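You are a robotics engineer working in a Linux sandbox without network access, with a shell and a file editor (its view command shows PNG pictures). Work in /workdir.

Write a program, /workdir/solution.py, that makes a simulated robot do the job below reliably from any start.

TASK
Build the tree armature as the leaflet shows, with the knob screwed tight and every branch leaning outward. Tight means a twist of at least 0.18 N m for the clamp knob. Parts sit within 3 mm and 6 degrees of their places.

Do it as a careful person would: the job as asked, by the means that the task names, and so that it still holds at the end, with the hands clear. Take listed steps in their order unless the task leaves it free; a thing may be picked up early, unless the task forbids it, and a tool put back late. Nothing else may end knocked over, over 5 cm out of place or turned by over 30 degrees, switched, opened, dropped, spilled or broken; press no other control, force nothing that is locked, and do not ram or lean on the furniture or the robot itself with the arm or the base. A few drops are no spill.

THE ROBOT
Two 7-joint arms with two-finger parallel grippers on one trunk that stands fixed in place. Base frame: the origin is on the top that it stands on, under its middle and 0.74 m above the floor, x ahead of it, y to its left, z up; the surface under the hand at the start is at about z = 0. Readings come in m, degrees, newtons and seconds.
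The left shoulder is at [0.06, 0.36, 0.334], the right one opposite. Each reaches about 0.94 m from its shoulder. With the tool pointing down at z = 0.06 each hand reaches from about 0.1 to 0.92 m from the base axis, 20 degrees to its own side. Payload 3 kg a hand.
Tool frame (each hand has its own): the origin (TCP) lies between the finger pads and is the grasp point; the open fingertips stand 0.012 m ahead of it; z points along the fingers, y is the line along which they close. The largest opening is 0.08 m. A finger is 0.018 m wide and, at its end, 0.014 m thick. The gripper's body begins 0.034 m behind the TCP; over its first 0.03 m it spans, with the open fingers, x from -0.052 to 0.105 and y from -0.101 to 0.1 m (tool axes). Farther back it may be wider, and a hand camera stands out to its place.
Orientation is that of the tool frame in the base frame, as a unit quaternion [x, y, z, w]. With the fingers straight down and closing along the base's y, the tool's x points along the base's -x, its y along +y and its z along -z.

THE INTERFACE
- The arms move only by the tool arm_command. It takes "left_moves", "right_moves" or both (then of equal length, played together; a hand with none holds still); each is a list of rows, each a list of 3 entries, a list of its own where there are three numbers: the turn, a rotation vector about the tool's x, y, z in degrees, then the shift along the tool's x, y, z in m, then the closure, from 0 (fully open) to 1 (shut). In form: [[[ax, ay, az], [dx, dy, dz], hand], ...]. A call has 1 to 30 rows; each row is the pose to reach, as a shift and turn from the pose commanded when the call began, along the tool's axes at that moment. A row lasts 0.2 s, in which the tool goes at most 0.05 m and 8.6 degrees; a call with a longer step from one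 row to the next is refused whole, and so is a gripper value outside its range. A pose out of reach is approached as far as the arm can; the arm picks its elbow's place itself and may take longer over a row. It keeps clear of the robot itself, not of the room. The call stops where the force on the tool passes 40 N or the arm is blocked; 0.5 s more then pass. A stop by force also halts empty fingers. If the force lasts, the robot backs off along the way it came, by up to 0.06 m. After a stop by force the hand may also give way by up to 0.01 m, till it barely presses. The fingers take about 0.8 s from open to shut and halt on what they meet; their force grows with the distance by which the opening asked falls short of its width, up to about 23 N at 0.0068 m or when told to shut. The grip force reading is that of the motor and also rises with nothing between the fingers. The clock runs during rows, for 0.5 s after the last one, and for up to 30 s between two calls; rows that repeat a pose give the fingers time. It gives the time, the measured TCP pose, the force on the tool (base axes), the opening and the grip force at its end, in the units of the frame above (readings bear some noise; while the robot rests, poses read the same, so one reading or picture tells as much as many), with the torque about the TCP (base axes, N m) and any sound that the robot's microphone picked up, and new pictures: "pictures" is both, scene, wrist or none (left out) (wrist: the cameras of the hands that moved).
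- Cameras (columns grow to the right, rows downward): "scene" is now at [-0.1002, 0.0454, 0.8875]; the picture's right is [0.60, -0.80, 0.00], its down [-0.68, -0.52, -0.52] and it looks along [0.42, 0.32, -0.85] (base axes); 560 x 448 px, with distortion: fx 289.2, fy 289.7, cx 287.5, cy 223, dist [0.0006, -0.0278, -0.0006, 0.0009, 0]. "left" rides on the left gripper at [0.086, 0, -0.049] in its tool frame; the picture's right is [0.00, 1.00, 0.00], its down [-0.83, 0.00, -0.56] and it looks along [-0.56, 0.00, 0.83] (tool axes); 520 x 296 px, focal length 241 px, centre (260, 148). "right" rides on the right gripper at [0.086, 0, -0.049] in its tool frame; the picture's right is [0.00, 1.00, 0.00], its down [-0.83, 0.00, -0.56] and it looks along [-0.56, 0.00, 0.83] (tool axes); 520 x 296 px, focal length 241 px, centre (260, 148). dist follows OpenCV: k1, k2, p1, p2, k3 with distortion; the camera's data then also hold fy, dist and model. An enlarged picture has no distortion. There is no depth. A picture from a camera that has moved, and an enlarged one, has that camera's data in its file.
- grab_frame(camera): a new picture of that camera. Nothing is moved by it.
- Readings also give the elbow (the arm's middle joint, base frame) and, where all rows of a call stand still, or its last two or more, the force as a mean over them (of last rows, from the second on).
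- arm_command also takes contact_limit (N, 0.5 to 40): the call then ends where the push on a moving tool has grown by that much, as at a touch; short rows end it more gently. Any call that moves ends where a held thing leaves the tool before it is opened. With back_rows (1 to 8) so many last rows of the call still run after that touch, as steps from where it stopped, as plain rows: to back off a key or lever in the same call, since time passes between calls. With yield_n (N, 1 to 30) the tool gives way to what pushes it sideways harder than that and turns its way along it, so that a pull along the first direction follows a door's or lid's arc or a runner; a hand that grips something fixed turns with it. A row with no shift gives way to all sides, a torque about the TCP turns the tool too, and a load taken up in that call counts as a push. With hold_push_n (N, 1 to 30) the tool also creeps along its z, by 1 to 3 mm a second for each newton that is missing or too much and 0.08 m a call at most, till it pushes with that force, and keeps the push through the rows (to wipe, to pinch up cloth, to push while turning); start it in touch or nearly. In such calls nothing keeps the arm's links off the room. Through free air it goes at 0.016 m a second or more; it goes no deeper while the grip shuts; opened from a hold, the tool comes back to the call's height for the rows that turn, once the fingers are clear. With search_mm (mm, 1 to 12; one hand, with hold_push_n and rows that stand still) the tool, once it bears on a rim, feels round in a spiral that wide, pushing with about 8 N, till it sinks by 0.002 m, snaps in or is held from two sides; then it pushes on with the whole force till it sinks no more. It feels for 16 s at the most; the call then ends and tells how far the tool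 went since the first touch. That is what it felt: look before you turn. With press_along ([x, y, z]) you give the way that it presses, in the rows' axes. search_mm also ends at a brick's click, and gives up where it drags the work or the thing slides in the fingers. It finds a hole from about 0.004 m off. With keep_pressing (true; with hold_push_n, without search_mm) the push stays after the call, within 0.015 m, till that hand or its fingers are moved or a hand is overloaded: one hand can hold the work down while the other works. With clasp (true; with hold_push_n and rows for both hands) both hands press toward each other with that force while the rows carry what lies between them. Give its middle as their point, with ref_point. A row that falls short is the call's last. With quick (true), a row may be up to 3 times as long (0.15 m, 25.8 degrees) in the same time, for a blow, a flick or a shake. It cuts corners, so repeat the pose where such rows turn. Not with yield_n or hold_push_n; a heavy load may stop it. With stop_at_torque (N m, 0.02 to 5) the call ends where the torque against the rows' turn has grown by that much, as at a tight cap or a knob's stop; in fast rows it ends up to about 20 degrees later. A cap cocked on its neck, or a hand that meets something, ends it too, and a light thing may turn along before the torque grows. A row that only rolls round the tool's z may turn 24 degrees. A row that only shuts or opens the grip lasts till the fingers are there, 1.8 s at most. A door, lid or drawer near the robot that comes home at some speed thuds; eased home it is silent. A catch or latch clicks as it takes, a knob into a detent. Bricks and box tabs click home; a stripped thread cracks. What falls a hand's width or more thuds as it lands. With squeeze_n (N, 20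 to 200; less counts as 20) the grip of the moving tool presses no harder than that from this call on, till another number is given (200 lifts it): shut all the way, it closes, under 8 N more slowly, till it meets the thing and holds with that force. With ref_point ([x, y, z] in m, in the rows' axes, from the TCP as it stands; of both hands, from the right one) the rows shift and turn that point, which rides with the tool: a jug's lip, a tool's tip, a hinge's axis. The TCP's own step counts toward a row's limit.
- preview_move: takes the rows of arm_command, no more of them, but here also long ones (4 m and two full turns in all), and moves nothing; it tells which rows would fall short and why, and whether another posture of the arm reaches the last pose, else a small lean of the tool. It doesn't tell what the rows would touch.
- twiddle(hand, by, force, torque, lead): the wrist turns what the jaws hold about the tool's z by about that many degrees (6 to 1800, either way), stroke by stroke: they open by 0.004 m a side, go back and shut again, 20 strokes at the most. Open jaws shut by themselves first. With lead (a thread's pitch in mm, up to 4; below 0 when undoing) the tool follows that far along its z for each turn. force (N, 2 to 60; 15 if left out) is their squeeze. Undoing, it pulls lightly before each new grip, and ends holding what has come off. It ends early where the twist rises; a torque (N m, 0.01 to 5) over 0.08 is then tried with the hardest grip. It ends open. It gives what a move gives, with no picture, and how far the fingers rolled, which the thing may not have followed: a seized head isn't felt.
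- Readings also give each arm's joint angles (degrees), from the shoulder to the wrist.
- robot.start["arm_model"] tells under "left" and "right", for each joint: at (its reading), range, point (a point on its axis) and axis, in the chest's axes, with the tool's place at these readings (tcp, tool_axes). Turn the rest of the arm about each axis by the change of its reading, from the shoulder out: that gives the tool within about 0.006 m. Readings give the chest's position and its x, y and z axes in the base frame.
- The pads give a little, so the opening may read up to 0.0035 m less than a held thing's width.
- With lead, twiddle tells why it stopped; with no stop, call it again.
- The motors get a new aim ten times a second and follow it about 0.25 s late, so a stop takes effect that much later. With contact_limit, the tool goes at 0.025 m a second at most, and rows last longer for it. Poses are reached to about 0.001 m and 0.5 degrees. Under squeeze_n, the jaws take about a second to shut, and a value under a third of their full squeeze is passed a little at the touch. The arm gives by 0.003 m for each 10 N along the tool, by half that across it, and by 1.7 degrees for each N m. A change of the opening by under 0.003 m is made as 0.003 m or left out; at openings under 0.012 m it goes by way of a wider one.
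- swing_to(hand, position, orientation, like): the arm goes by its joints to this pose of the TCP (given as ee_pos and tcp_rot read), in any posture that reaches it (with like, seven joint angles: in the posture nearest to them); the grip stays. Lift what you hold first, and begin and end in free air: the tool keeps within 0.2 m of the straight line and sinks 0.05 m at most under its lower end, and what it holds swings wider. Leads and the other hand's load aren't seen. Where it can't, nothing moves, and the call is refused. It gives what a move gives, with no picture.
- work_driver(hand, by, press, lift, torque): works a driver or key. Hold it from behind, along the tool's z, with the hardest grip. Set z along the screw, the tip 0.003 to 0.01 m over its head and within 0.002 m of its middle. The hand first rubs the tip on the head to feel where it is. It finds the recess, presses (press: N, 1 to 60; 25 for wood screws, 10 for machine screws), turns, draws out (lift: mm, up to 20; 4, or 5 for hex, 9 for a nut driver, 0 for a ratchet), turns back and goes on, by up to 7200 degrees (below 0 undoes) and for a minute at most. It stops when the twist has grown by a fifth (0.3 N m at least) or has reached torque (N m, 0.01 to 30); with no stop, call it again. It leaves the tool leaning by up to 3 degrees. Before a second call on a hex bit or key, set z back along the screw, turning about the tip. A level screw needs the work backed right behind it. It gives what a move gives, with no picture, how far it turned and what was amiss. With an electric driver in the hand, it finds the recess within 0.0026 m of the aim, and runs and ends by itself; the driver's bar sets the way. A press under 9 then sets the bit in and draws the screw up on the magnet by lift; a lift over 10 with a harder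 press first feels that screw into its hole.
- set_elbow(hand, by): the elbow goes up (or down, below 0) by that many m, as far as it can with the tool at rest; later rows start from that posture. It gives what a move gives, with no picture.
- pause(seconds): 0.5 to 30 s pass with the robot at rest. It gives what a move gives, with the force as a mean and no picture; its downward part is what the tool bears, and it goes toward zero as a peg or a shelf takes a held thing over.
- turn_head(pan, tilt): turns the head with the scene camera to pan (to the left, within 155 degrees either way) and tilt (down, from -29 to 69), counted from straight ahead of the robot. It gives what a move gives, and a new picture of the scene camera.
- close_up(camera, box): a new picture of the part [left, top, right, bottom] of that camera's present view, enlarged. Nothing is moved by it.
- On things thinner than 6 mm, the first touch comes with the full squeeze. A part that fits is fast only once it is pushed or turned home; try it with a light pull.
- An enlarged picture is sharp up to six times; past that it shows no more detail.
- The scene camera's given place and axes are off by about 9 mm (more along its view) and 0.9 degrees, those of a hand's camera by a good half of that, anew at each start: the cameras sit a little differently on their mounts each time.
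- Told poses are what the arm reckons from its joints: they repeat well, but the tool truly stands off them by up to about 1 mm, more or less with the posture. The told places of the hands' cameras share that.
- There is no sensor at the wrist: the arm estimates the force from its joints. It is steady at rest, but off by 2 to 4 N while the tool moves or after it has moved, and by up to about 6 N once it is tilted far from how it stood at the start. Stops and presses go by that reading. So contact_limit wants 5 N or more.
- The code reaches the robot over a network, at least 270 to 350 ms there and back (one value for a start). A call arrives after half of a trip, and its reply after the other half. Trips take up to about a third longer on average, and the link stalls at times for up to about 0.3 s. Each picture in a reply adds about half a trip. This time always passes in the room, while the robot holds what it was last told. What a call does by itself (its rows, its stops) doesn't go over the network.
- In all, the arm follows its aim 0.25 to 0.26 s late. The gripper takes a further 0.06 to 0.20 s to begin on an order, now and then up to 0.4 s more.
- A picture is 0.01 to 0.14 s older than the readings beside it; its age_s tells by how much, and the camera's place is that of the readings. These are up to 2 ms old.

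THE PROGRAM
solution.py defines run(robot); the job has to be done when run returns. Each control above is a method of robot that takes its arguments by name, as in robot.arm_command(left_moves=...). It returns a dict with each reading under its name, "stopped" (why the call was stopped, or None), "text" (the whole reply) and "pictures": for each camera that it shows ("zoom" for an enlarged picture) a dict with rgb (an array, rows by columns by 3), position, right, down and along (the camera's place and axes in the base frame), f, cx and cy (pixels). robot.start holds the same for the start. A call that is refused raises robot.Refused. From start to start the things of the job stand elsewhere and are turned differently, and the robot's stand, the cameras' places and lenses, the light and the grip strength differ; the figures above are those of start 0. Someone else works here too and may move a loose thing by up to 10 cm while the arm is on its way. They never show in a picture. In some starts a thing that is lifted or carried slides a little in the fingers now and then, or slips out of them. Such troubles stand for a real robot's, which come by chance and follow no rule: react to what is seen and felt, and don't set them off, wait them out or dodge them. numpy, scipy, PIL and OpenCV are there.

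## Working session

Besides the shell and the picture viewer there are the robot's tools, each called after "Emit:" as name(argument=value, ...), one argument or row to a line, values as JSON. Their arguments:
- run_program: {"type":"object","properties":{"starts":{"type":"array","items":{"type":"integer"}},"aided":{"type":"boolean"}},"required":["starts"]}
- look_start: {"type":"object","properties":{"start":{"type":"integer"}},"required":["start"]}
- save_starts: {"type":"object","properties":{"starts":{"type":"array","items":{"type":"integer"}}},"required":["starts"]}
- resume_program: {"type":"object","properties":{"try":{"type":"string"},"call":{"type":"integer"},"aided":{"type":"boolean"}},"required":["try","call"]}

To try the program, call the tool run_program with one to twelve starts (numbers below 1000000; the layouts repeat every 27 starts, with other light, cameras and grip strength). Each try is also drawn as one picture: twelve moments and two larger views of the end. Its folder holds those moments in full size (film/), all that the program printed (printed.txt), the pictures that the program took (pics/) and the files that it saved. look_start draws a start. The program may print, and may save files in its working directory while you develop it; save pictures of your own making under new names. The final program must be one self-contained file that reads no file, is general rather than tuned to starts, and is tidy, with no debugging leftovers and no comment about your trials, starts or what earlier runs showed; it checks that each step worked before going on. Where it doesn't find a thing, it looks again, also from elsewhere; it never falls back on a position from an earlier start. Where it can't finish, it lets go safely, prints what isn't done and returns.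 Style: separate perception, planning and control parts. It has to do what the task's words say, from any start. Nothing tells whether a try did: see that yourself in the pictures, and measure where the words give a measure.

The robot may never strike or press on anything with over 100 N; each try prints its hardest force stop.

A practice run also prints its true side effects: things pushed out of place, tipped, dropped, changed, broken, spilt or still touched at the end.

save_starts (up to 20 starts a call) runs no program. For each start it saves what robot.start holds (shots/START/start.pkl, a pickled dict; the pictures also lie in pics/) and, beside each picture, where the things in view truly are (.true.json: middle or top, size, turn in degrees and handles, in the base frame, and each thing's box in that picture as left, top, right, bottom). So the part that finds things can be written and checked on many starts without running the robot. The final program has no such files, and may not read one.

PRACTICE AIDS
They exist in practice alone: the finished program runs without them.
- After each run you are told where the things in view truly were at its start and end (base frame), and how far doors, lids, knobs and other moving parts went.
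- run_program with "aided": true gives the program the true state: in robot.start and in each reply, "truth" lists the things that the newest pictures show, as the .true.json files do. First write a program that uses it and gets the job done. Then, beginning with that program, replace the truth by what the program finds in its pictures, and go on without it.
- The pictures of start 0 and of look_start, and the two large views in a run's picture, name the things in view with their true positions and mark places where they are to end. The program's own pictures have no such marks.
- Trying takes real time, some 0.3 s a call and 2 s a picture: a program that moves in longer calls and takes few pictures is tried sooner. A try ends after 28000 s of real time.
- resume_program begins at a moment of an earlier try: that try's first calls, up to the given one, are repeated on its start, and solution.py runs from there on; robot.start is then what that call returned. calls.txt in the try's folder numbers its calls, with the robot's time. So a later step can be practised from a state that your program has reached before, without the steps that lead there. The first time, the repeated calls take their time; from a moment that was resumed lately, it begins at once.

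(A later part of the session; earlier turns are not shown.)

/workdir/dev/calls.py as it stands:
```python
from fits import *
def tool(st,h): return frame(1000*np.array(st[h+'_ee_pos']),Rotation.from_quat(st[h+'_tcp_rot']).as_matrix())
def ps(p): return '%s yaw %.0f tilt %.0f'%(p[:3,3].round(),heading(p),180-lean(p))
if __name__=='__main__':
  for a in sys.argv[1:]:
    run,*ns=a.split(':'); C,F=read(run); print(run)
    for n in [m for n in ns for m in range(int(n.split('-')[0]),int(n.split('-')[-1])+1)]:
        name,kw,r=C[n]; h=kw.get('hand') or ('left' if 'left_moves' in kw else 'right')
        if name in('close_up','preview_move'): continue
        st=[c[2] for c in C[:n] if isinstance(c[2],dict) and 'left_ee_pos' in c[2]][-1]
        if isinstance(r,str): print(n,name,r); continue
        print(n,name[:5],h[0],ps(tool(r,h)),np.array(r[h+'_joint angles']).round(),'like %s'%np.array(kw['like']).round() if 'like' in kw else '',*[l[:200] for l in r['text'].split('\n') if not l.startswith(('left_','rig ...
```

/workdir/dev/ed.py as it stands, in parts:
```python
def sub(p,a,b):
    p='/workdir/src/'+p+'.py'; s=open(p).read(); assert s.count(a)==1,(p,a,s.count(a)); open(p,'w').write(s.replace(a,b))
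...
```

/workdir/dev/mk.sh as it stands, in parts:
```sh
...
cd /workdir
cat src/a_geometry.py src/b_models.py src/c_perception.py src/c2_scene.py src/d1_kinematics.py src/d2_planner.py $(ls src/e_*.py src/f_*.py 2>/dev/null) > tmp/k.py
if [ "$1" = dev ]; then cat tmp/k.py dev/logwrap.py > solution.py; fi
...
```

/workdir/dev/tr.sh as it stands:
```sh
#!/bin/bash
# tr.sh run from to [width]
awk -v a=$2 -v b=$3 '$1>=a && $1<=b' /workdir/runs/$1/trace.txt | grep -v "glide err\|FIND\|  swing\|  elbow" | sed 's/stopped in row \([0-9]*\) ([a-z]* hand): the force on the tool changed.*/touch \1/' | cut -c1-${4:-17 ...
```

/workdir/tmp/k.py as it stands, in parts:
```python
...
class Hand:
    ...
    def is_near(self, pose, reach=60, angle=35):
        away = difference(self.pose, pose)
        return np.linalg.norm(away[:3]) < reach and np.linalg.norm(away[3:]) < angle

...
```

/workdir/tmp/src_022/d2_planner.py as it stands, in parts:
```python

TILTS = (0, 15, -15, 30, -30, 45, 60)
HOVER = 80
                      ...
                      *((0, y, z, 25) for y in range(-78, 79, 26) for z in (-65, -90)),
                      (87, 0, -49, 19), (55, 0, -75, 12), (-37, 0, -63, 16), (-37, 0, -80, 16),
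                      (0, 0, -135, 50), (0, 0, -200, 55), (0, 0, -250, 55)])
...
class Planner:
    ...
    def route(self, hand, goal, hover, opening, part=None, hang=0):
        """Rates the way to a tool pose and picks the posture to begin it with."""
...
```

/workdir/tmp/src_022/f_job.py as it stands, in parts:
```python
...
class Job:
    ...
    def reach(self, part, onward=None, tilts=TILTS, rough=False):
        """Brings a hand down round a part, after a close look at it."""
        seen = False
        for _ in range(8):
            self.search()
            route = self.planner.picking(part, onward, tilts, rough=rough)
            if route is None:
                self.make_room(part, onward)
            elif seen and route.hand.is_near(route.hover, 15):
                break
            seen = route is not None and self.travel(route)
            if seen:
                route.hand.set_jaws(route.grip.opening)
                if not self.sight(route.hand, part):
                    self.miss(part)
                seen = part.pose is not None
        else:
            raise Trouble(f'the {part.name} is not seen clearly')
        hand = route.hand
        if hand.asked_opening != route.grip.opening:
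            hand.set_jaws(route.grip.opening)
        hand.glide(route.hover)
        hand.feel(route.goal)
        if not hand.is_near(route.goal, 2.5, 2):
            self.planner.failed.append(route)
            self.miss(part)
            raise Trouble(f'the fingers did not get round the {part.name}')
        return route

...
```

```bash
cd /workdir/dev; python - <<'E'
from ed import *
sub('d2_planner.py','TILTS = (0, 15, -15, 30, -30, 45, 60)','TILTS = (0, 15, -15, 30, -30, 42, 52)')
sub('d2_planner.py','(87, 0, -49, 19), (55, 0, -75, 12), (-37, 0, -63, 16), (-37, 0, -80, 16),','(87, 0, -49, 19), (55, 0, -75, 12), (-38, 0, -48, 15), (-37, 0, -63, 16), (-37, 0, -80, 16),')
sub('f_job.py','hand.is_near(route.goal, 2.5, 2)','hand.is_near(route.goal, 4, 2)')
E
./tr.sh 022_start87 285 400 190
```

```text
291 718s RECOVER large ring 3 [167.7 114.5   8. ] lean 0 ['0.89/447 [168. 114.   8.]', '0.88/447 [168. 114.   8.]', '0.88/447 [168. 114.   8.]', '0.88/447 [168. 114.   8.]'] 10s
301 749s   fit  large ring 0.93/144 [-0.3 -0.1  0.4  0.  -0.   0.7] at [168.9 114.3   0.4] 
301 749s   verified large ring True [168.9 114.3   8.4] lean 0
303 766s   feel err [-0.3  0.3  0.  -0.  -0.   0. ] at [169.  114.7  20.1] F [-2.7 -0.6 -1. ] w 75.5 
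303 766s REACH large ring right tilt 30 yaw -158 cost 0.3 [ 76.5  33.5  -5.2 121.5  33.1  51.   22.4]
304 767s   grip True at [168.9 114.7  20.2] F [-2.6 -0.5 -0.8] w 56.5 20.7
310 776s   fit  board 0.89/113 [ 1.2  0.2 -0.5  0.   0.   0.2] at [383.6 138.   -0.5] 
311 776s   fit  post 0.91/76 [-0.5 -0.4 -0.1  0.9 -0.1 -0.2] at [383.4 138.2  24.2] 
312 776s   fit held large ring 0.95/131 [-0.5  0.3  0.1 -0.4 -0.3  2.4] at [381.7 134.8 228.4] 
314 783s   feel err [ 16.4   0.4 -28.    0.1  -0.1   0.1] at [380.1 133.3 186.7] F [-1.1 -0.3  0.8] w 56.3 stopped in row 14 (right hand): the force on the tool change
315 785s INSERT large ring False ((0, 0),) tilt 29 [-0.6 -2.1 93.   0.1  0.1 -0. ]
318 787s   fit  board 0.84/106 [ 0.8 -0.1  0.5  0.   0.  -0.1] at [383.8 138.7   0.5] 
319 787s   fit  post 0.83/70 [-0.4 -0.5 -0.1  1.4 -0.1  0.4] at [383.3 139.   25.1] 
320 787s   fit held large ring 0.94/132 [-0.1 -0.   0.  -0.3 -0.2 -0. ] at [380.1 133.  226.8] 
322 794s   feel err [ 21.4   0.  -37.6  -0.2   0.3   0. ] at [379.1 129.6 198.3] F [-2.  -0.8  0.2] w 56.3 stopped in row 12 (right hand): the force on the tool change
323 795s INSERT large ring False ((0, 0),) tilt 28 [-1.  -2.8 92.8 -0.  -0.3 -0.1]
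326 797s   fit  board 0.85/110 [-1.  -1.  -0.6  0.  -0.  -1. ] at [384.6 137.5  -0.6] 
327 797s   fit  post 0.79/62 [-0.6  0.4 -0.   1.9 -0.5  0.2] at [384.  139.   24.1] 
328 797s   fit held large ring 0.91/132 [ 0.1 -0.  -0.1 -0.1 -0.6 -0.1] at [378.2 128.4 227.8] 
330 804s   feel err [ 22.6   0.7 -37.7   0.1  -0.3  -0.1] at [374.9 125.2 197.4] F [-0.6  0.3 -0.2] w 56.3 stopped in row 12 (right hand): the force on the tool change
331 806s INSERT large ring False ((1.2, 0),) tilt 27 [-0.2 -5.1 91.1 -0.1  0.2  0.2]
334 808s   fit  board 0.97/119 [ 0.5  1.3  0.   0.  -0.   0.8] at [383.5 138.3   0. ] 
335 808s   fit  post 0.81/62 [ 0.8 -0.9  0.2  1.9 -1.8 -0.7] at [384.1 139.2  24.9] 
336 808s   fit held large ring 0.83/132 [ 1.1  0.  -0.7  0.  -0.4  0.2] at [375.  121.9 227.7] 
338 814s   feel err [ 21.4   1.2 -35.7   0.1  -0.    0.1] at [373.1 121.  196.1] F [-0.8  0.2  0.4] w 56.3 stopped in row 12 (right hand): the force on the tool change
339 816s INSERT large ring False ((-1.2, 0),) tilt 26 [-3.9 -6.  93.1  0.1  0.1 -0. ]
342 818s   fit  board 0.94/116 [ 0.2  0.1  0.1  0.  -0.  -0.1] at [383.5 138.6   0.1] 
343 818s   fit  post 0.80/62 [-0.1 -0.7 -0.   0.3 -0.2 -0. ] at [383.6 139.   24.8] 
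344 818s   fit held large ring 0.83/132 [ 0.7  0.1 -0.2  0.1 -1.   0.2] at [370.9 116.  226.9] 
346 826s   feel err [ 10.8  -0.3 -14.8  -0.1   0.1  -0.1] at [371.9 120.  171.8] F [ 0.9 -0.9  0.2] w 56.3 stopped in row 17 (right hand): the force on the tool change
347 828s INSERT large ring False ((0, 1.2),) tilt 27 [-3.4 -7.  93.2 -0.1 -0.1 -0.1]
350 830s   fit  board 0.96/103 [ 0.1 -0.2  0.2  0.  -0.   0.2] at [383.7 138.6   0.2] 
351 830s   fit  post 0.84/50 [ 0.  -0.2 -0.   0.3 -0.1  0.1] at [383.9 138.9  24.8] 
352 830s   fit held large ring 0.46/130 [ 0.1  0.7  2.1 -0.2 -0.2  1.7] at [369.4 116.1 224.9] FAILED
354 838s   feel err [  9.6   0.7 -15.2  -0.1  -0.2  -0. ] at [373.1 122.9 172. ] F [-0.9 -1.6 -0.3] w 56.3 stopped in row 17 (right hand): the force on the tool change
355 840s INSERT large ring False ((0, -1.2),) tilt 26 [ -4.4 -11.8  92.1  -0.2   0.1  -0.1]
358 842s   fit  board 0.88/103 [-0.2  0.   0.6  0.   0.   0.3] at [383.7 138.4   0.6] 
359 842s   fit  post 0.83/46 [-0.5 -0.3 -0.   0.  -0.4 -0.3] at [383.5 138.5  25.2] 
360 842s   fit held large ring 0.45/131 [-0.3 -0.7  2.5  0.3  0.4 -1.5] at [369.2 113.8 223.1] FAILED
362 850s   feel err [  7.2  -0.2 -12.2   0.1   0.3   0.1] at [370.1 121.8 168.2] F [-1.1 -1.  -0.9] w 56.3 stopped in row 18 (right hand): the force on the tool change
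363 852s INSERT large ring False ((2.4, 0),) tilt 26 [ -2.6 -10.3  92.8   0.2  -0.2  -0.1]
366 854s   fit  board 0.82/101 [ 0.2 -0.1  0.5  0.   0.  -0.2] at [383.8 138.6   0.5] 
367 854s   fit  post 0.93/46 [-0.4 -0.1 -0.  -0.2 -0.6 -0.1] at [383.4 138.6  25. ] 
368 854s   fit held large ring 0.45/132 [-0.4 -0.3  2.2 -0.9  1.1 -2.9] at [366.3 114.5 224.2] FAILED
370 862s   feel err [  9.3  -0.1 -14.6  -0.   -0.1   0. ] at [372.6 121.2 171.3] F [ 0.   0.9 -1.3] w 56.3 stopped in row 18 (right hand): the force on the tool change
371 864s INSERT large ring False ((-2.4, 0),) tilt 26 [-7.4 -9.5 91.9 -0.   0.1 -0. ]
374 866s   fit  board 0.94/103 [-0.2  0.3  0.2  0.   0.  -0.1] at [383.5 138.4   0.2] 
375 866s   fit  post 0.80/48 [ 0.3  0.1  0.   0.1 -0.   0.2] at [383.5 138.5  24.8] 
376 866s   fit held large ring 0.45/132 [-0.1  0.   2.5  0.1  0.1 -1.3] at [364.5 116.  223.7] FAILED
378 874s   feel err [  6.6   0.6 -10.5  -0.2  -0.2  -0.2] at [370.  120.5 165.9] F [-1.7 -0.5 -0.7] w 56.4 stopped in row 19 (right hand): the force on the tool change
379 876s INSERT large ring False ((0, 2.4),) tilt 26 [-5.1 -8.6 92.4 -0.2  0.  -0. ]
382 878s   fit  board 0.98/104 [ 0.1 -0.   0.3  0.   0.  -0. ] at [383.5 138.5   0.3] 
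383 878s   fit  post 0.81/50 [ 0.1  0.   0.   0.2 -0.2  0.1] at [383.6 138.7  24.9] 
384 878s   fit held large ring 0.41/134 [ 0.1 -0.1  5.9  0.   0.2 -2.4] at [363.2 115.2 220.7] FAILED
386 887s   feel err [ 6.1  0.3 -9.5  0.4  0.1  0.2] at [370.7 124.8 165.4] F [-1.4 -0.2 -0.1] w 56.4 stopped in row 19 (right hand): the force on the tool change
387 888s INSERT large ring False ((0, -2.4),) tilt 26 [ -5.7 -12.3  92.2   0.4   0.1   0.1]
392 900s   feel err [ 10.4   0.2 -16.8   0.2  -0.1   0.1] at [160.2   0.1  38.2] F [-0.7  0.  -0.8] w 56.4 stopped in row 15 (right hand): the force on the tool change
394 903s SET DOWN large ring [160.   0.   8.]
394 903s TROUBLE mount the large ring does not go on
399 912s NOWAY left inf [110.   0. 320.]Traceback (most recent call last):
  File "<stdin>", line 2, in <module>
  File "/workdir/dev/ed.py", line 2, in sub
    p='/workdir/src/'+p+'.py'; s=open(p).read(); assert s.count(a)==1,(p,a,s.count(a)); open(p,'w').write(s.replace(a,b))
                                 ~~~~^^^
FileNotFoundError: [Errno 2] No such file or directory: '/workdir/src/d2_planner.py.py'
```

```bash
cd /workdir/dev; cat ed.py; cat truth.py; python truth.py 022_start87 "large" 295 340
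```

```text
def sub(p,a,b):
    p='/workdir/src/'+p+'.py'; s=open(p).read(); assert s.count(a)==1,(p,a,s.count(a)); open(p,'w').write(s.replace(a,b))
def between(p,a,z,b):
    p='/workdir/src/'+p+'.py'; s=open(p).read(); assert s.count(a)==1,(p,a,s.count(a)); i=s.index(a); j=s.index(z,i+1) if z else len(s); open(p,'w').write(s[:i]+b+s[j:])
from calls import *
run,name,a,b=sys.argv[1],sys.argv[2],int(sys.argv[3]),int(sys.argv[4]); C,F=read(run); last=None
for n in range(a,b+1):
    if isinstance(C[n][2],dict):
        T=[((1000*np.array(t['centre'])).round().astype(int).tolist(),t['yaw'],t['tilt']) for t in truth_of(C,n,name)]
        if T and T!=last: print(n,*T); last=T
295 ([168, 114, 8], -98.0, 0)
304 ([168, 115, 8], -98.0, 0)
305 ([168, 114, 88], -98.0, 0)
306 ([189, 67, 312], -98.0, 0)
307 ([380, 135, 312], -102.0, 1)
308 ([380, 135, 313], -102.0, 1)
309 ([381, 135, 235], -104.0, 2)
310 ([381, 135, 236], -104.0, 2)
313 ([379, 133, 234], -102.0, 3)
314 ([380, 134, 174], -102.0, 3)
315 ([380, 134, 234], -102.0, 3)
316 ([379, 134, 234], -102.0, 3)
317 ([379, 133, 234], -102.0, 3)
321 ([377, 128, 235], -102.0, 4)
322 ([379, 131, 185], -102.0, 5)
323 ([378, 131, 235], -102.0, 4)
325 ([377, 128, 235], -102.0, 5)
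329 ([373, 122, 233], -102.0, 6)
330 ([375, 127, 185], -102.0, 7)
331 ([374, 127, 234], -102.0, 7)
333 ([373, 122, 236], -103.0, 7)
337 ([370, 116, 234], -102.0, 9)
338 ([373, 123, 184], -102.0, 11)
339 ([374, 122, 235], -102.0, 11)
```

```bash
cd /workdir/dev; python - <<'E'
from ed import *
sub('d2_planner','TILTS = (0, 15, -15, 30, -30, 45, 60)','TILTS = (0, 15, -15, 30, -30, 42, 52)')
sub('d2_planner','(87, 0, -49, 19), (55, 0, -75, 12), (-37, 0, -63, 16), (-37, 0, -80, 16),','(87, 0, -49, 19), (55, 0, -75, 12), (-38, 0, -48, 15), (-37, 0, -63, 16), (-37, 0, -80, 16),')
sub('f_job','hand.is_near(route.goal, 2.5, 2)','hand.is_near(route.goal, 4, 2)')
E
python truth.py 022_start87 "post" 20 345; python fits.py 022_start87:311/post 022_start87:319/post 022_start87:327/post 022_start87:335/post; ./tr.sh 022_start87 20 285 170 | tail -70
```

```text
20 ([375, 455, 82], -109.0, 0)
91 ([375, 454, 82], -108.0, 0)
92 ([374, 455, 162], -108.0, 0)
93 ([375, 447, 175], -108.0, 2)
94 ([318, 558, 11], -144.0, 93)
190 ([318, 558, 11], -140.0, 93)
191 ([318, 557, 92], -139.0, 93)
192 ([323, 561, 317], -139.0, 93)
193 ([323, 561, 317], -140.0, 93)
194 ([281, 700, 362], -138.0, 93)
196 ([280, 700, 92], -137.0, 93)
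197 ([281, 701, 11], -142.0, 93)
198 ([281, 701, 11], -143.0, 93)
214 ([281, 700, 11], -143.0, 93)
215 ([281, 700, 88], 35.0, 88)
216 ([282, 700, 313], 35.0, 88)
217 ([290, 712, 338], 43.0, 85)
218 ([359, 626, 345], -38.0, 79)
219 ([414, 533, 359], -55.0, 67)
220 ([453, 432, 382], -67.0, 51)
221 ([465, 324, 399], -80.0, 33)
222 ([448, 221, 411], -92.0, 13)
223 ([383, 134, 382], -102.0, 5)
225 ([383, 134, 153], -102.0, 5)
228 ([384, 137, 154], -102.0, 4)
229 ([385, 137, 121], -102.0, 4)
230 ([385, 137, 154], -102.0, 4)
235 ([384, 138, 155], -102.0, 3)
236 ([384, 138, 121], -102.0, 4)
237 ([384, 139, 155], -102.0, 4)
239 ([384, 139, 155], -102.0, 3)
242 ([385, 138, 155], -102.0, 3)
243 ([386, 138, 121], -102.0, 3)
244 ([385, 138, 155], -102.0, 3)
246 ([384, 139, 154], -103.0, 3)
249 ([383, 138, 155], -103.0, 3)
250 ([384, 139, 102], -103.0, 1)
251 ([383, 137, 102], -102.0, 0)
252 ([384, 137, 102], -102.0, 0)
253 ([384, 138, 102], -102.0, 0)
314 ([383, 138, 102], -102.0, 0)
315 ([384, 138, 102], -102.0, 0)
55 99s   feel err [ 0.5  0.1  0.2 -0.2  0.1  0. ] at [438.5  95.6  18.5] F [-1. -2. -2.] w 54.0 
55 99s REACH four-way hub right tilt 0 yaw -33 cost 0.0 [ 51.8  38.   -1.4 115.5   1.7  26.8 -97.5]
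56 101s   grip True at [438.5  95.7  18.6] F [-1.2 -2.3 -1.7] w 36.3 21.0
62 118s   feel err [-1.1 -0.2 -4.3  0.2  0.  -0.2] at [520.5   0.4  20.2] F [-1.3 -1.2  0.2] w 36.2 stopped in row 18 (right hand): the force on the tool change
64 121s SET DOWN four-way hub [520.   0.  10.]
70 132s   fit  board 0.90/226 [-0.2 -1.1  1.1 -0.   0.   0.2] at [355.7 276.9   1.1] 
72 139s   feel err [-0.2 -0.3 -0.   0.   0.2  0.1] at [355.5 277.2  45.1] F [-0.4 -0.5  0.5] w 43.0 
72 139s REACH board right tilt 0 yaw -12 cost 0.1 [ 57.4  49.7   9.2  87.9 -10.6  43.2 -96.6]
73 141s   grip True at [355.5 277.   45.2] F [-0.5 -1.1  0.8] w 26.0 20.7
74 149s   feel err [ 0.1  0.3 -0.2  0.   0.2  0.1] at [385.7 136.6  45.3] F [-0.4  0.2 -2.3] w 26.0 
77 153s   fit  board 0.95/228 [-0.3  2.3  1.5  0.   0.1  0. ] at [383.6 136.7   1.5] 
87 170s   fit  holder 0.91/787 [-0.1 -0.1 -0.1  0.1  0.1  0. ] at [419.4 562.3  -0.1] 
88 170s   fit  post 0.90/125 [-0.2  0.2 -0.   0.1  0.1  0.2] at [374.5 454.8   4.7] 
90 178s   feel err [-0.3 -0.2  0.2 -0.   0.3  0.3] at [374.2 454.4 131.4] F [0.4 0.5 1.6] w 32.4 
90 178s REACH post left tilt 15 yaw 162 cost 0.1 [-15.4  -7.3   1.3 160.5 -12.5  40.1 -22.3]
91 180s   grip True at [374.2 454.4 131.4] F [0.2 0.5 1.8] w 16.1 21.1
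93 183s INJECTED DROP ('post', 'side') [374.9 447.4 174.7]
96 188s TROUBLE order the post has slipped out of the left hand
113 214s RECOVER post 3 [316.4 558.3  10.5] lean 93 ['0.86/540 [316. 558.  10.]', '0.86/524 [316. 558.  10.]', '0.85/522 [316. 558.  10.]', '0.85/527 [316. 558.  10.]'] 1
119 241s   fit  post 0.88/139 [ 0.3 -0.6  0.6 -0.1 -0.  -0. ] at [256.2 512.7  14.9] 
119 241s   verified post True [317.7 557.9  11. ] lean 93
121 254s   feel err [  0.5   0.5 -14.5  -0.    0.    0.1] at [308.7 551.9  32. ] F [0.3 1.7 3. ] w 29.0 touch 16
121 254s TROUBLE reach the fingers did not get round the post
137 280s RECOVER post 3 [316.7 558.4  11.2] lean 93 ['0.88/539 [317. 558.  11.]', '0.87/541 [317. 558.  11.]', '0.87/544 [317. 558.  11.]', '0.87/538 [317. 558.  12.]'] 3
143 315s   fit  post 0.90/123 [ 0.4 -0.1  0.3  0.  -0.   0. ] at [255.7 512.9  14.8] 
143 315s   verified post True [317.2 558.   10.8] lean 93
150 356s   fit  post 0.91/135 [-0.2 -0.1  0.4 -0.   0.   0. ] at [256.  512.9  15.1] 
150 356s   verified post True [317.5 558.   11.2] lean 93
154 390s   fit  post 0.95/135 [ 0.2 -0.2  0.1 -0.  -0.   0. ] at [256.1 512.9  15.1] 
154 390s   verified post True [317.6 558.   11.1] lean 93
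158 424s   fit  post 0.90/135 [ 0.  -0.1 -0.4  0.  -0.   0. ] at [256.  512.7  15.2] 
158 424s   verified post True [317.5 557.9  11.3] lean 93
160 440s   feel err [  3.6  -0.6 -15.4  -0.4  -0.1   0.1] at [284.9 533.2  34.1] F [-2.   0.4  6.6] w 33.0 touch 15
160 440s TROUBLE reach the fingers did not get round the post
176 466s RECOVER post 3 False ['0.88/545 [317. 558.  11.]', '0.88/545 [317. 558.  11.]', '0.87/545 [317. 558.  11.]', '0.87/545 [317. 558.  11.]'] 12s
181 490s RECOVER post 4 [317.  558.2  11.2] lean 93 ['0.86/713 [317. 558.  11.]', '0.86/713 [317. 558.  11.]', '0.86/713 [317. 558.  11.]', '0.86/713 [317. 558.  11.]'] 1
187 523s   fit  post 0.91/123 [-0.1 -0.5  0.  -0.  -0.  -0. ] at [255.8 512.6  14.7] 
187 523s   verified post True [317.4 557.7  10.7] lean 93
189 535s   feel err [-0.  -0.1  0.2  0.1  0.2 -0.2] at [308.6 551.2  19.1] F [ 1.6 -0.9  0.6] w 29.0 
189 535s REACH post left tilt 12 yaw -144 cost 14.3 [-131.6  -42.4  121.5  159.6  117.8   32.   -81.5]
190 537s   grip True at [308.7 551.1  19.1] F [ 1.1 -1.8  2.2] w 15.8 21.3
197 554s   feel err [-1.   0.2 -1.7  0.  -0.1 -0.2] at [271.7 693.9  19.5] F [0.3 0.7 4.5] w 15.8 
199 558s SET DOWN post [280.  700.   11.2]
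199 558s MADE ROOM post
205 569s   fit  post 0.96/53 [-1.2  0.1 -0.1  0.   0.5 -0. ] at [219.3 653.7  15.4] 
211 581s   fit  post 0.86/126 [-0.3  0.3  0.6 -0.   0.2 -0. ] at [219.9 653.8  15.6] 
213 590s   feel err [-0.4 -0.2 -0.1  0.   0.2  0.2] at [304.3 717.5  18. ] F [0.  1.5 1.6] w 28.8 
213 590s REACH post left tilt 18 yaw -143 cost 4.4 [-49.   26.3  -4.9 135.7  -5.   35.7 -12.4]
214 592s   grip True at [304.2 717.5  18. ] F [-0.2  1.3  1.7] w 15.8 20.9
216 596s   no direct swing left [-46.3  -8.7  -6.8 127.4  -6.   78.8 -13.9] [  -4.1  -27.7    6.4  150.4   74.1   91.9 -125. ] [0.  0.  0.  0.  2.4 8.2 9.7 5.2 0.  0. ]
227 609s   fit held post 0.87/60 [-0.  -0.4  3.2  0.1 -0.6  0.1] at [382.3 133.1  75.2] 
229 614s   feel err [-20.    0.2  -5.5  -0.1   0.1   0.1] at [386.4 147.3 149.4] F [-1.1  3.1  3.1] w 15.8 touch 9
230 616s INSERT post False ((0, 0),) tilt 74 [ 0.3  0.5 49.7  0.1 -0.1  0. ]
234 618s   fit held post 0.88/65 [-0.1 -0.   0.7 -0.  -0.6 -0.1] at [383.5 135.7  76. ] 
236 623s   feel err [-19.5   0.   -5.8  -0.   -0.1  -0.3] at [386.4 148.2 149.2] F [-1.1  4.2  2.9] w 15.8 touch 9
237 624s INSERT post False ((0, 0),) tilt 74 [-1.6  0.6 50.1  0.   0.4 -0. ]
241 626s   fit held post 0.85/65 [ 0.  -0.  -0.1 -0.  -0.4 -0. ] at [383.  137.2  77.1] 
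243 631s   feel err [-19.5   0.2  -6.   -0.1  -0.2   0. ] at [387.8 147.9 149.2] F [-1.4  4.4  3.2] w 15.8 touch 9
244 633s INSERT post False ((1.2, 0),) tilt 73 [ 0.7  0.5 49.9  0.1 -0.1  0.1]
248 635s   fit held post 0.89/65 [ 0.1 -0.  -0.8 -0.1 -0.3 -0. ] at [383.2 137.4  76.5] 
250 641s   feel err [-1.  -0.  -0.7  0.3  0.3  0.3] at [385.2 147.9 129.8] F [-2.3  2.   4.3] w 15.8 touch 12
250 641s INSERT post True ((-1.2, 0),) tilt 73 [-1.   0.9 -2.9  0.3 -0.2 -0.4]
255 646s   fit  post 0.77/35 [-0.1 -0.  -0.3  1.1 -0.5 -0.7] at [383.7 137.   26.2] 
255 646s MOUNTED post wall 2288
265 668s   fit  large ring 0.91/145 [ 0.9 -0.8  0.7  0.  -0.  89.4] at [178.9  26.7   0.7] 
267 678s   feel err [-0.4  0.1  0.1  0.  -0.1  0.1] at [179.1  26.9  20.3] F [0.2 0.8 0.9] w 76.0 
267 678s REACH large ring right tilt 30 yaw -160 cost 0.4 [ 66.9  25.5   0.1 137.2  32.   43.4  18.6]
268 680s   grip False at [179.   26.8  20.4] F [0.  0.8 0.9] w 0.0 15.9
268 680s TROUBLE take the grip missed the large ring
274 691s NOWAY left inf [128.9  26.7 320. ]
```

View /workdir/tmp/m.png

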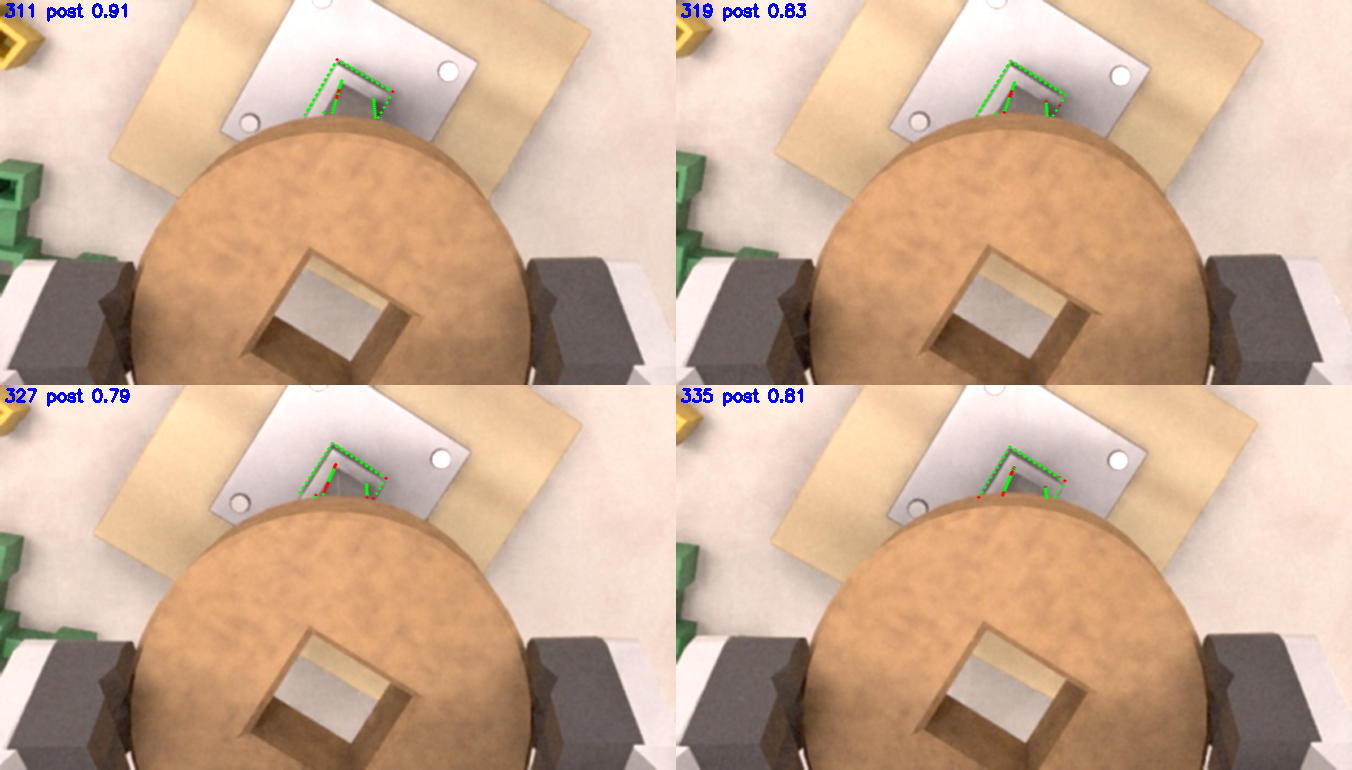

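```bash
cd /workdir/dev; ./tr.sh 022_start87 395 900 170 | cut -c1-150 | head -70
```

```text
399 912s NOWAY left inf [110.   0. 320.]
416 938s RECOVER large ring 3 [178.7  16.2   8. ] lean 0 ['0.95/446 [179.  16.   8.]', '0.95/446 [179.  16.   8.]', '0.95/446 [179.  16.   8.]', '0.95
427 978s   fit  large ring 0.94/145 [ 0.8 -0.1  1.  -0.  -0.  89.9] at [178.5  17.1   1. ] 
427 978s   verified large ring True [178.5  17.1   9. ] lean 0
429 997s   feel err [-0.4 -0.1  0.4  0.1  0.2 -0.2] at [178.6  17.   20.4] F [0.6 0.8 3.4] w 76.5 
429 997s REACH large ring left tilt 30 yaw 159 cost 0.3 [ 65.3  22.1  -0.2 144.1  32.6  41.   14.7]
430 999s   grip True at [178.6  16.9  20.5] F [0.7 0.8 3.7] w 56.5 20.8
436 1008s   fit  board 0.97/125 [0.1 0.6 0.5 0.  0.  0.1] at [382.9 138.7   0.5] 
437 1008s   fit  post 0.67/94 [ 0.7  0.5 -0.   0.  -0.9  0.3] at [384.1 139.2  25.2] 
438 1008s   fit held large ring 0.93/126 [ 0.7 -0.5 -0.1 -0.1 -0.1 -0. ] at [363.9 115.7 226.2] 
440 1015s   feel err [ 20.1   0.4 -34.7  -0.2  -0.1  -0. ] at [366.8 119.6 192.4] F [ 2.  -1.3  0. ] w 56.4 touch 13
441 1016s INSERT large ring False ((0, 0),) tilt 35 [-4.3 -7.9 94.8 -0.   0.2 -0.1]
446 1023s   fit  board 0.87/129 [-0.2 -0.2  0.5  0.  -0.  -0.3] at [383.1 138.5   0.5] 
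447 1023s   fit  post 0.78/83 [ 1.7 -0.7 -0.  -1.6 -3.2 -0.2] at [386.8 137.1  25.4] 
448 1023s   fit held large ring 0.52/112 [  1.3   0.6  -1.7  30.9   0.4 -53.7] at [362.5 115.5 227.7] FAILED
450 1031s   feel err [ 16.1  -0.1 -27.5  -0.1  -0.2   0.2] at [365.4 127.6 182.9] F [-0.1  0.7  2. ] w 56.5 touch 15
451 1033s INSERT large ring False ((0, 0),) tilt 21 [-5.6  7.8 92.5  0.2  0.1 -0.2]
456 1040s   fit  board 0.86/147 [ 0.5  0.   0.5 -0.   0.   0.2] at [383.2 139.    0.5] 
457 1040s   fit  post 0.74/90 [ 0.5  0.5 -0.1  0.  -1.6  0.4] at [387.4 137.8  25.5] 
458 1040s   fit held large ring 0.65/126 [-0.4  0.1  1.3 -0.9 -1.3 -3.5] at [358.8 124.2 224.9] 
460 1047s   feel err [ 22.7  -1.8 -38.4   0.1   0.1  -0.1] at [358.3 126.2 195.4] F [ 1.8 -0.1  1.2] w 56.5 touch 12
461 1048s INSERT large ring False ((1.2, 0),) tilt 32 [-6.4 -3.5 90.5 -0.  -0.   0.1]
464 1050s   fit  board 0.86/147 [-0.2 -0.   0.9  0.   0.   0.2] at [383.1 138.8   0.9] 
465 1050s   fit  post 0.74/80 [ 0.4  0.2 -0.  -0.3 -2.1  0.2] at [388.5 137.5  26.1] 
466 1050s   fit held large ring 0.61/124 [-0.3  0.4 -0.5 -0.6 -3.9  5.9] at [353.8 123.6 225.7] 
468 1058s   feel err [ 19.4  -1.2 -33.7  -0.1  -0.2   0.1] at [356.8 129.  192.1] F [2.2 0.  0.8] w 56.9 touch 13
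469 1059s INSERT large ring False ((-1.2, 0),) tilt 31 [-10.6  -6.3  95.7   0.2   0.2  -0.1]
474 1066s   fit  board 0.80/168 [ 0.2 -0.5  0.4  0.   0.   0.1] at [383.7 138.8   0.4] 
475 1066s   fit  post 0.79/78 [-0.   0.1 -0.  -1.2 -0.4  0. ] at [389.  137.2  25.6] 
476 1066s   fit held large ring 0.63/101 [  0.3   1.1  -4.2  15.3  -0.6 -21.8] at [349.6 128.7 229.1] 
478 1075s   feel err [ 2.1  0.2 -3.6  0.1  0.1  0.1] at [364.  134.  150.6] F [-1.7  1.1  3.3] w 56.4 touch 20
478 1075s INSERT large ring True ((0, 1.2),) tilt 20 [-0.1  1.3  4.2 -0.1 -0.2 -0. ]
481 1079s   fit  board 0.83/135 [-0.8 -0.2 -0.1  0.   0.  -0.5] at [383.7 138.   -0.1] 
482 1079s   fit  post 0.49/162 [ 0.8  0.9 -0.5 -3.7  9.2  0.1] at [386.8 136.6  24.4] FAILED
482 1079s   fit  large ring 0.46/100 [-3.6 -1.5 -0.2 -1.2 -4.4  2.7] at [383.5 139.6  48.3] FAILED
497 1100s RECOVER large ring 3 [322.3 142.9  33.1] lean 10 ['0.84/429 [322. 143.  33.]', '0.83/419 [322. 143.  33.]', '0.82/419 [322. 143.  33.]', '0.
507 1134s   fit  large ring 0.93/146 [-0.  -0.   0.2 -0.1  0.5 89.7] at [322.5 142.6  24.3] 
507 1134s   verified large ring True [321.7 142.8  32.3] lean 5
513 1149s   fit  large ring 0.95/147 [ 0.5 -0.1 -0.  -0.1  0.2  0.2] at [322.7 142.   24.4] 
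513 1149s   verified large ring True [321.9 142.2  32.4] lean 5
515 1159s   feel err [-0.2 -0.4 -0.7  0.   0.1  0.2] at [320.4 142.7  43.8] F [ 0.7 -1.2 -1. ] w 75.5 
515 1159s REACH large ring right tilt 20 yaw 25 cost 1.6 [  84.8   33.   -21.8  128.7  -25.4    9.2 -111.5]
516 1161s   grip True at [320.3 142.7  43.8] F [ 0.7 -1.3 -1. ] w 57.0 21.2
522 1173s   fit  board 0.90/179 [-1.  -0.6  0.8  0.  -0.   0.3] at [384.1 136.9   0.8] 
523 1173s   fit  post 0.84/92 [ 0.2  1.2 -0.1 -3.1  4.6  1.1] at [388.2 135.7  25.6] 
524 1173s   fit held large ring 0.90/139 [-0.3 -0.5 -0.3 -0.1  0.3  0.1] at [348.4 130.8 224.1] 
526 1181s   feel err [ 4.5 -0.4 -8.4 -0.1  0.2  0.1] at [371.7 137.2 163.2] F [-5.3  0.5 -1.8] w 56.9 stopped in row 19 (right hand): the force on the
527 1183s INSERT large ring False ((0, -1.2),) tilt 8 [  0.9 -10.3  92.2   0.1  -0.1  -0.1]
530 1185s   fit  board 0.90/184 [-0.1 -0.3 -0.6 -0.   0.   0. ] at [384.4 136.7  -0.6] 
531 1185s   fit  post 0.83/91 [ 0.2  0.4  0.3 -0.7  4.6 -0.5] at [387.1 135.9  24.5] 
532 1185s   fit held large ring 0.62/141 [ 0.   0.   2.7  0.2  0.2 -4. ] at [367.  138.6 224.8] 
534 1192s   feel err [ 12.6   0.1 -56.2  -0.1  -0.4  -0.1] at [383.  140.6 213.5] F [-0.6  0.9 -2.4] w 56.5 stopped in row 10 (right hand): the force 
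535 1194s INSERT large ring False ((2.4, 0),) tilt 12 [ 3.2  0.3 78.4 -0.4 -0.  -0. ]
540 1201s   fit  board 0.97/152 [ 0.8  1.3 -0.5  0.  -0.  -0. ] at [383.3 137.8  -0.5] 
541 1201s   fit  post 0.79/110 [-0.9  0.3  0.1  3.4  0.6 -2.2] at [385.  138.9  24.3] 
542 1201s   fit held large ring 0.62/125 [  3.4   3.8 -18.9  20.5  -1.7 -81.3] at [380.2 143.7 245.8] 
544 1210s   feel err [ 14.9  -1.8 -60.6  -0.    0.1  -0.3] at [378.7 129.1 214.6] F [ 1.2 -1.8 -1.8] w 56.3 touch 9
545 1211s INSERT large ring False ((-2.4, 0),) tilt 13 [ 1.7 -1.3 73.  -0.1 -0.2  0.3]
550 1218s   fit  board 0.95/147 [-1.1  0.  -0.1  0.   0.  -0.2] at [383.1 136.7  -0.1] 
551 1218s   fit  post 0.79/92 [-0.1  0.3  0.  -0.3  0.6 -0.5] at [384.5 138.   24.7] 
552 1218s   fit held large ring 0.56/132 [ -0.8   0.7 -17.5   3.8   0.6  -8.9] at [377.5 131.8 243.9] 
554 1225s   feel err [ 12.3  -0.3 -57.3   0.   -0.7   0.1] at [380.1 128.6 214.6] F [ 0.6 -1.3 -1.8] w 56.3 stopped in row 10 (right hand): the force 
555 1227s INSERT large ring False ((0, 2.4),) tilt 10 [ 2.2  2.4 76.7  0.  -0.1 -0.1]
558 1229s   fit  board 0.91/151 [ 0.1  0.3 -0.2  0.  -0.   0.1] at [382.8 136.8  -0.2] 
559 1229s   fit  post 0.90/105 [-0.   0.5 -0.2 -2.9  0.9  1.6] at [383.7 137.7  24.5] 
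560 1229s   fit held large ring 0.53/133 [ -0.5   0.5 -13.8   0.3  -0.7   5.4] at [379.  130.4 240.2] FAILED
562 1237s   feel err [  8.    0.3 -29.1  -0.1   1.   -0. ] at [373.3 129.9 202.4] F [ 1.5 -1.4  0.1] w 56.3 stopped in row 15 (right hand): the force 
563 1238s INSERT large ring False ((0, -2.4),) tilt 10 [-2.9 -1.3 92.5 -0.1 -0.6  0.2]
568 1252s   feel err [ 0.5  0.2 -0.5  0.2  0.1 -0.1] at [398.1 318.1  36.6] F [ 1.4 -0.9 -0.1] w 56.3 
570 1255s SET DOWN large ring [400. 320.   8.]
```

```bash
cd /workdir/dev; ./tr.sh 022_start87 571 2000 150 | grep -v "fit  \|feel err\|fit held" | cut -c1-140 | tail -42; ./tr.sh 022_start87 571 2000 150 | tail -22
```

```text
775 1667s NOWAY right inf [403.2 316.8  12.9]
775 1667s TROUBLE set_down there is no way for the large ring to its place
776 1669s NOWAY right inf [403.2 316.8  12.9]
776 1669s NOWAY right inf [403.2 316.8  12.9]
776 1669s NOWAY right inf [403.2 316.8  12.9]
776 1669s NOWAY right inf [403.2 316.8  12.9]
776 1669s TROUBLE set_down there is no way for the large ring to its place
776 1669s NOWAY right inf [403.2 316.8  12.9]
776 1669s NOWAY right inf [403.2 316.8  12.9]
776 1669s NOWAY right inf [403.2 316.8  12.9]
776 1669s NOWAY right inf [403.2 316.8  12.9]
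776 1669s TROUBLE set_down there is no way for the large ring to its place
776 1669s NOWAY right inf [403.2 316.8  12.9]
776 1669s NOWAY right inf [403.2 316.8  12.9]
776 1669s NOWAY right inf [403.2 316.8  12.9]
776 1669s NOWAY right inf [403.2 316.8  12.9]
776 1669s TROUBLE set_down there is no way for the large ring to its place
776 1669s NOWAY right inf [403.2 316.8  12.9]
776 1669s NOWAY right inf [403.2 316.8  12.9]
776 1669s NOWAY right inf [403.2 316.8  12.9]
776 1669s NOWAY right inf [403.2 316.8  12.9]
776 1669s TROUBLE set_down there is no way for the large ring to its place
776 1669s NOWAY right inf [403.2 316.8  12.9]
776 1669s NOWAY right inf [403.2 316.8  12.9]
776 1669s NOWAY right inf [403.2 316.8  12.9]
776 1669s NOWAY right inf [403.2 316.8  12.9]
776 1669s TROUBLE set_down there is no way for the large ring to its place
776 1669s NOWAY right inf [403.2 316.8  12.9]
776 1669s NOWAY right inf [403.2 316.8  12.9]
776 1669s NOWAY right inf [403.2 316.8  12.9]
776 1669s NOWAY right inf [403.2 316.8  12.9]
776 1669s TROUBLE set_down there is no way for the large ring to its place
776 1669s NOWAY right inf [403.2 316.8  12.9]
776 1669s NOWAY right inf [403.2 316.8  12.9]
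776 1669s NOWAY right inf [403.2 316.8  12.9]
776 1669s NOWAY right inf [403.2 316.8  12.9]
776 1669s TROUBLE set_down there is no way for the large ring to its place
776 1669s NOWAY right inf [403.2 316.8  12.9]
776 1669s NOWAY right inf [403.2 316.8  12.9]
776 1669s NOWAY right inf [403.2 316.8  12.9]
776 1669s NOWAY right inf [403.2 316.8  12.9]
776 1669s TROUBLE set_down there is no way for the large ring to its place
776 1669s NOWAY right inf [403.2 316.8  12.9]
776 1669s TROUBLE set_down there is no way for the large ring to its place
776 1669s NOWAY right inf [403.2 316.8  12.9]
776 1669s NOWAY right inf [403.2 316.8  12.9]
776 1669s NOWAY right inf [403.2 316.8  12.9]
776 1669s NOWAY right inf [403.2 316.8  12.9]
776 1669s TROUBLE set_down there is no way for the large ring to its place
776 1669s NOWAY right inf [403.2 316.8  12.9]
776 1669s NOWAY right inf [403.2 316.8  12.9]
776 1669s NOWAY right inf [403.2 316.8  12.9]
776 1669s NOWAY right inf [403.2 316.8  12.9]
776 1669s TROUBLE set_down there is no way for the large ring to its place
776 1669s NOWAY right inf [403.2 316.8  12.9]
776 1669s NOWAY right inf [403.2 316.8  12.9]
776 1669s NOWAY right inf [403.2 316.8  12.9]
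776 1669s NOWAY right inf [403.2 316.8  12.9]
776 1669s TROUBLE set_down there is no way for the large ring to its place
776 1669s NOWAY right inf [403.2 316.8  12.9]
776 1669s NOWAY right inf [403.2 316.8  12.9]
776 1669s NOWAY right inf [403.2 316.8  12.9]
776 1669s NOWAY right inf [403.2 316.8  12.9]
776 1669s TROUBLE set_down there is no way for the large ring to its place
```

```bash
cd /workdir/dev; grep -n "MOUNTED\|TROUBLE\|INJECTED\|SOUND\|STOPPED\|MADE\|SET DOWN" ../runs/022_start83/trace.txt | cut -d: -f2- | cut -c1-130 | tail -45; python truth.py 022_start83 "long branch" 500 900 | tail -12 | cut -c1-200
```

```text
64 118s SET DOWN four-way hub [400.   0.  10.]
93 181s INJECTED DROP ('post', 'side') [451.3 375.9 170.9]
96 186s TROUBLE order the post has slipped out of the left hand
142 283s MOUNTED post wall 700
166 338s MOUNTED large ring wall 847
189 383s MOUNTED medium ring wall 958
216 436s MOUNTED small ring wall 1092
239 478s MOUNTED four-way hub wall 1201
266 526s MOUNTED spacer wall 1319
289 565s MOUNTED two-way hub wall 1422
313 615s MOUNTED knob wall 1562
330 821s STOPPED twiddle the twist at the wrist rose to the torque asked for
350 855s INJECTED DROP ('long branch', 'side') [468.3 612.7 125. ]
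353 860s TROUBLE order the long branch has slipped out of the left hand
387 955s SET DOWN long branch False
387 955s MADE ROOM long branch
432 1053s MOUNTED long branch wall 2960
443 1075s STOPPED arm_command stopped in row 4 (left hand): the held thing left the tool; the commanded pose is now the measured o
443 1075s TROUBLE order the long branch has slipped out of the left hand
559 1267s SET DOWN long branch False
559 1267s TROUBLE mount the long branch does not go on
610 1378s MOUNTED long branch wall 4236
638 1423s MOUNTED long branch wall 4399
670 1474s MOUNTED long branch wall 4604
681 1497s STOPPED arm_command stopped in row 4 (left hand): the held thing left the tool; the commanded pose is now the measured o
681 1497s TROUBLE order the short branch has slipped out of the left hand
709 1572s INJECTED DROP ('short branch', 'high') [460.6 465.  343. ]
710 1574s SOUND heard: thud
712 1577s TROUBLE order the short branch has slipped out of the left hand
751 1666s MOUNTED short branch wall 5183
762 1687s STOPPED arm_command stopped in row 4 (left hand): the held thing left the tool; the commanded pose is now the measured o
762 1687s TROUBLE order the short branch has slipped out of the left hand
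785 1748s TROUBLE make_room the short branch is out of reach
901 1955s SET DOWN short branch False
901 1955s TROUBLE mount the short branch does not go on
938 2057s SET DOWN short branch False
938 2057s MADE ROOM short branch
968 2148s SET DOWN short branch False
968 2148s MADE ROOM short branch
1008 2235s MOUNTED short branch wall 6531
1086 2408s SET DOWN long branch False
1086 2408s MADE ROOM long branch
1128 2500s SOUND heard: thud
1132 2504s MOUNTED long branch wall 7208
828 ([409, 126, 148], -105.0, 5) ([488, 345, 19], -161.0, 136) ([499, 178, 150], -15.0, 3) ([357, 216, 150], 165.0, 3)
829 ([409, 125, 147], -105.0, 5) ([488, 345, 19], -161.0, 136) ([499, 177, 150], -15.0, 4) ([356, 215, 150], 165.0, 4)
836 ([408, 124, 147], -105.0, 5) ([488, 345, 19], -161.0, 136) ([498, 176, 150], -15.0, 4) ([356, 215, 150], 165.0, 4)
844 ([408, 125, 147], -106.0, 5) ([488, 345, 19], -161.0, 136) ([499, 176, 150], -16.0, 4) ([357, 216, 150], 164.0, 3)
845 ([408, 125, 147], -106.0, 5) ([488, 345, 19], -161.0, 136) ([498, 176, 150], -16.0, 4) ([356, 216, 150], 164.0, 4)
852 ([408, 124, 146], -105.0, 6) ([488, 345, 19], -161.0, 136) ([498, 175, 150], -15.0, 4) ([356, 215, 150], 164.0, 4)
868 ([408, 124, 146], -105.0, 6) ([488, 345, 19], -161.0, 136) ([499, 175, 150], -15.0, 4) ([357, 215, 150], 164.0, 4)
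869 ([408, 124, 146], -105.0, 6) ([488, 345, 19], -161.0, 136) ([498, 175, 150], -15.0, 4) ([356, 215, 150], 164.0, 4)
884 ([408, 124, 147], -105.0, 5) ([488, 345, 19], -161.0, 136) ([498, 175, 150], -15.0, 4) ([356, 215, 150], 164.0, 4)
885 ([408, 124, 147], -105.0, 6) ([488, 345, 19], -161.0, 136) ([498, 175, 150], -15.0, 4) ([356, 215, 150], 164.0, 4)
892 ([408, 124, 147], -105.0, 5) ([488, 345, 19], -161.0, 136) ([499, 175, 150], -15.0, 4) ([356, 215, 150], 164.0, 4)
893 ([408, 124, 147], -105.0, 5) ([488, 345, 19], -161.0, 136) ([498, 175, 150], -15.0, 4) ([356, 215, 150], 164.0, 4)
```

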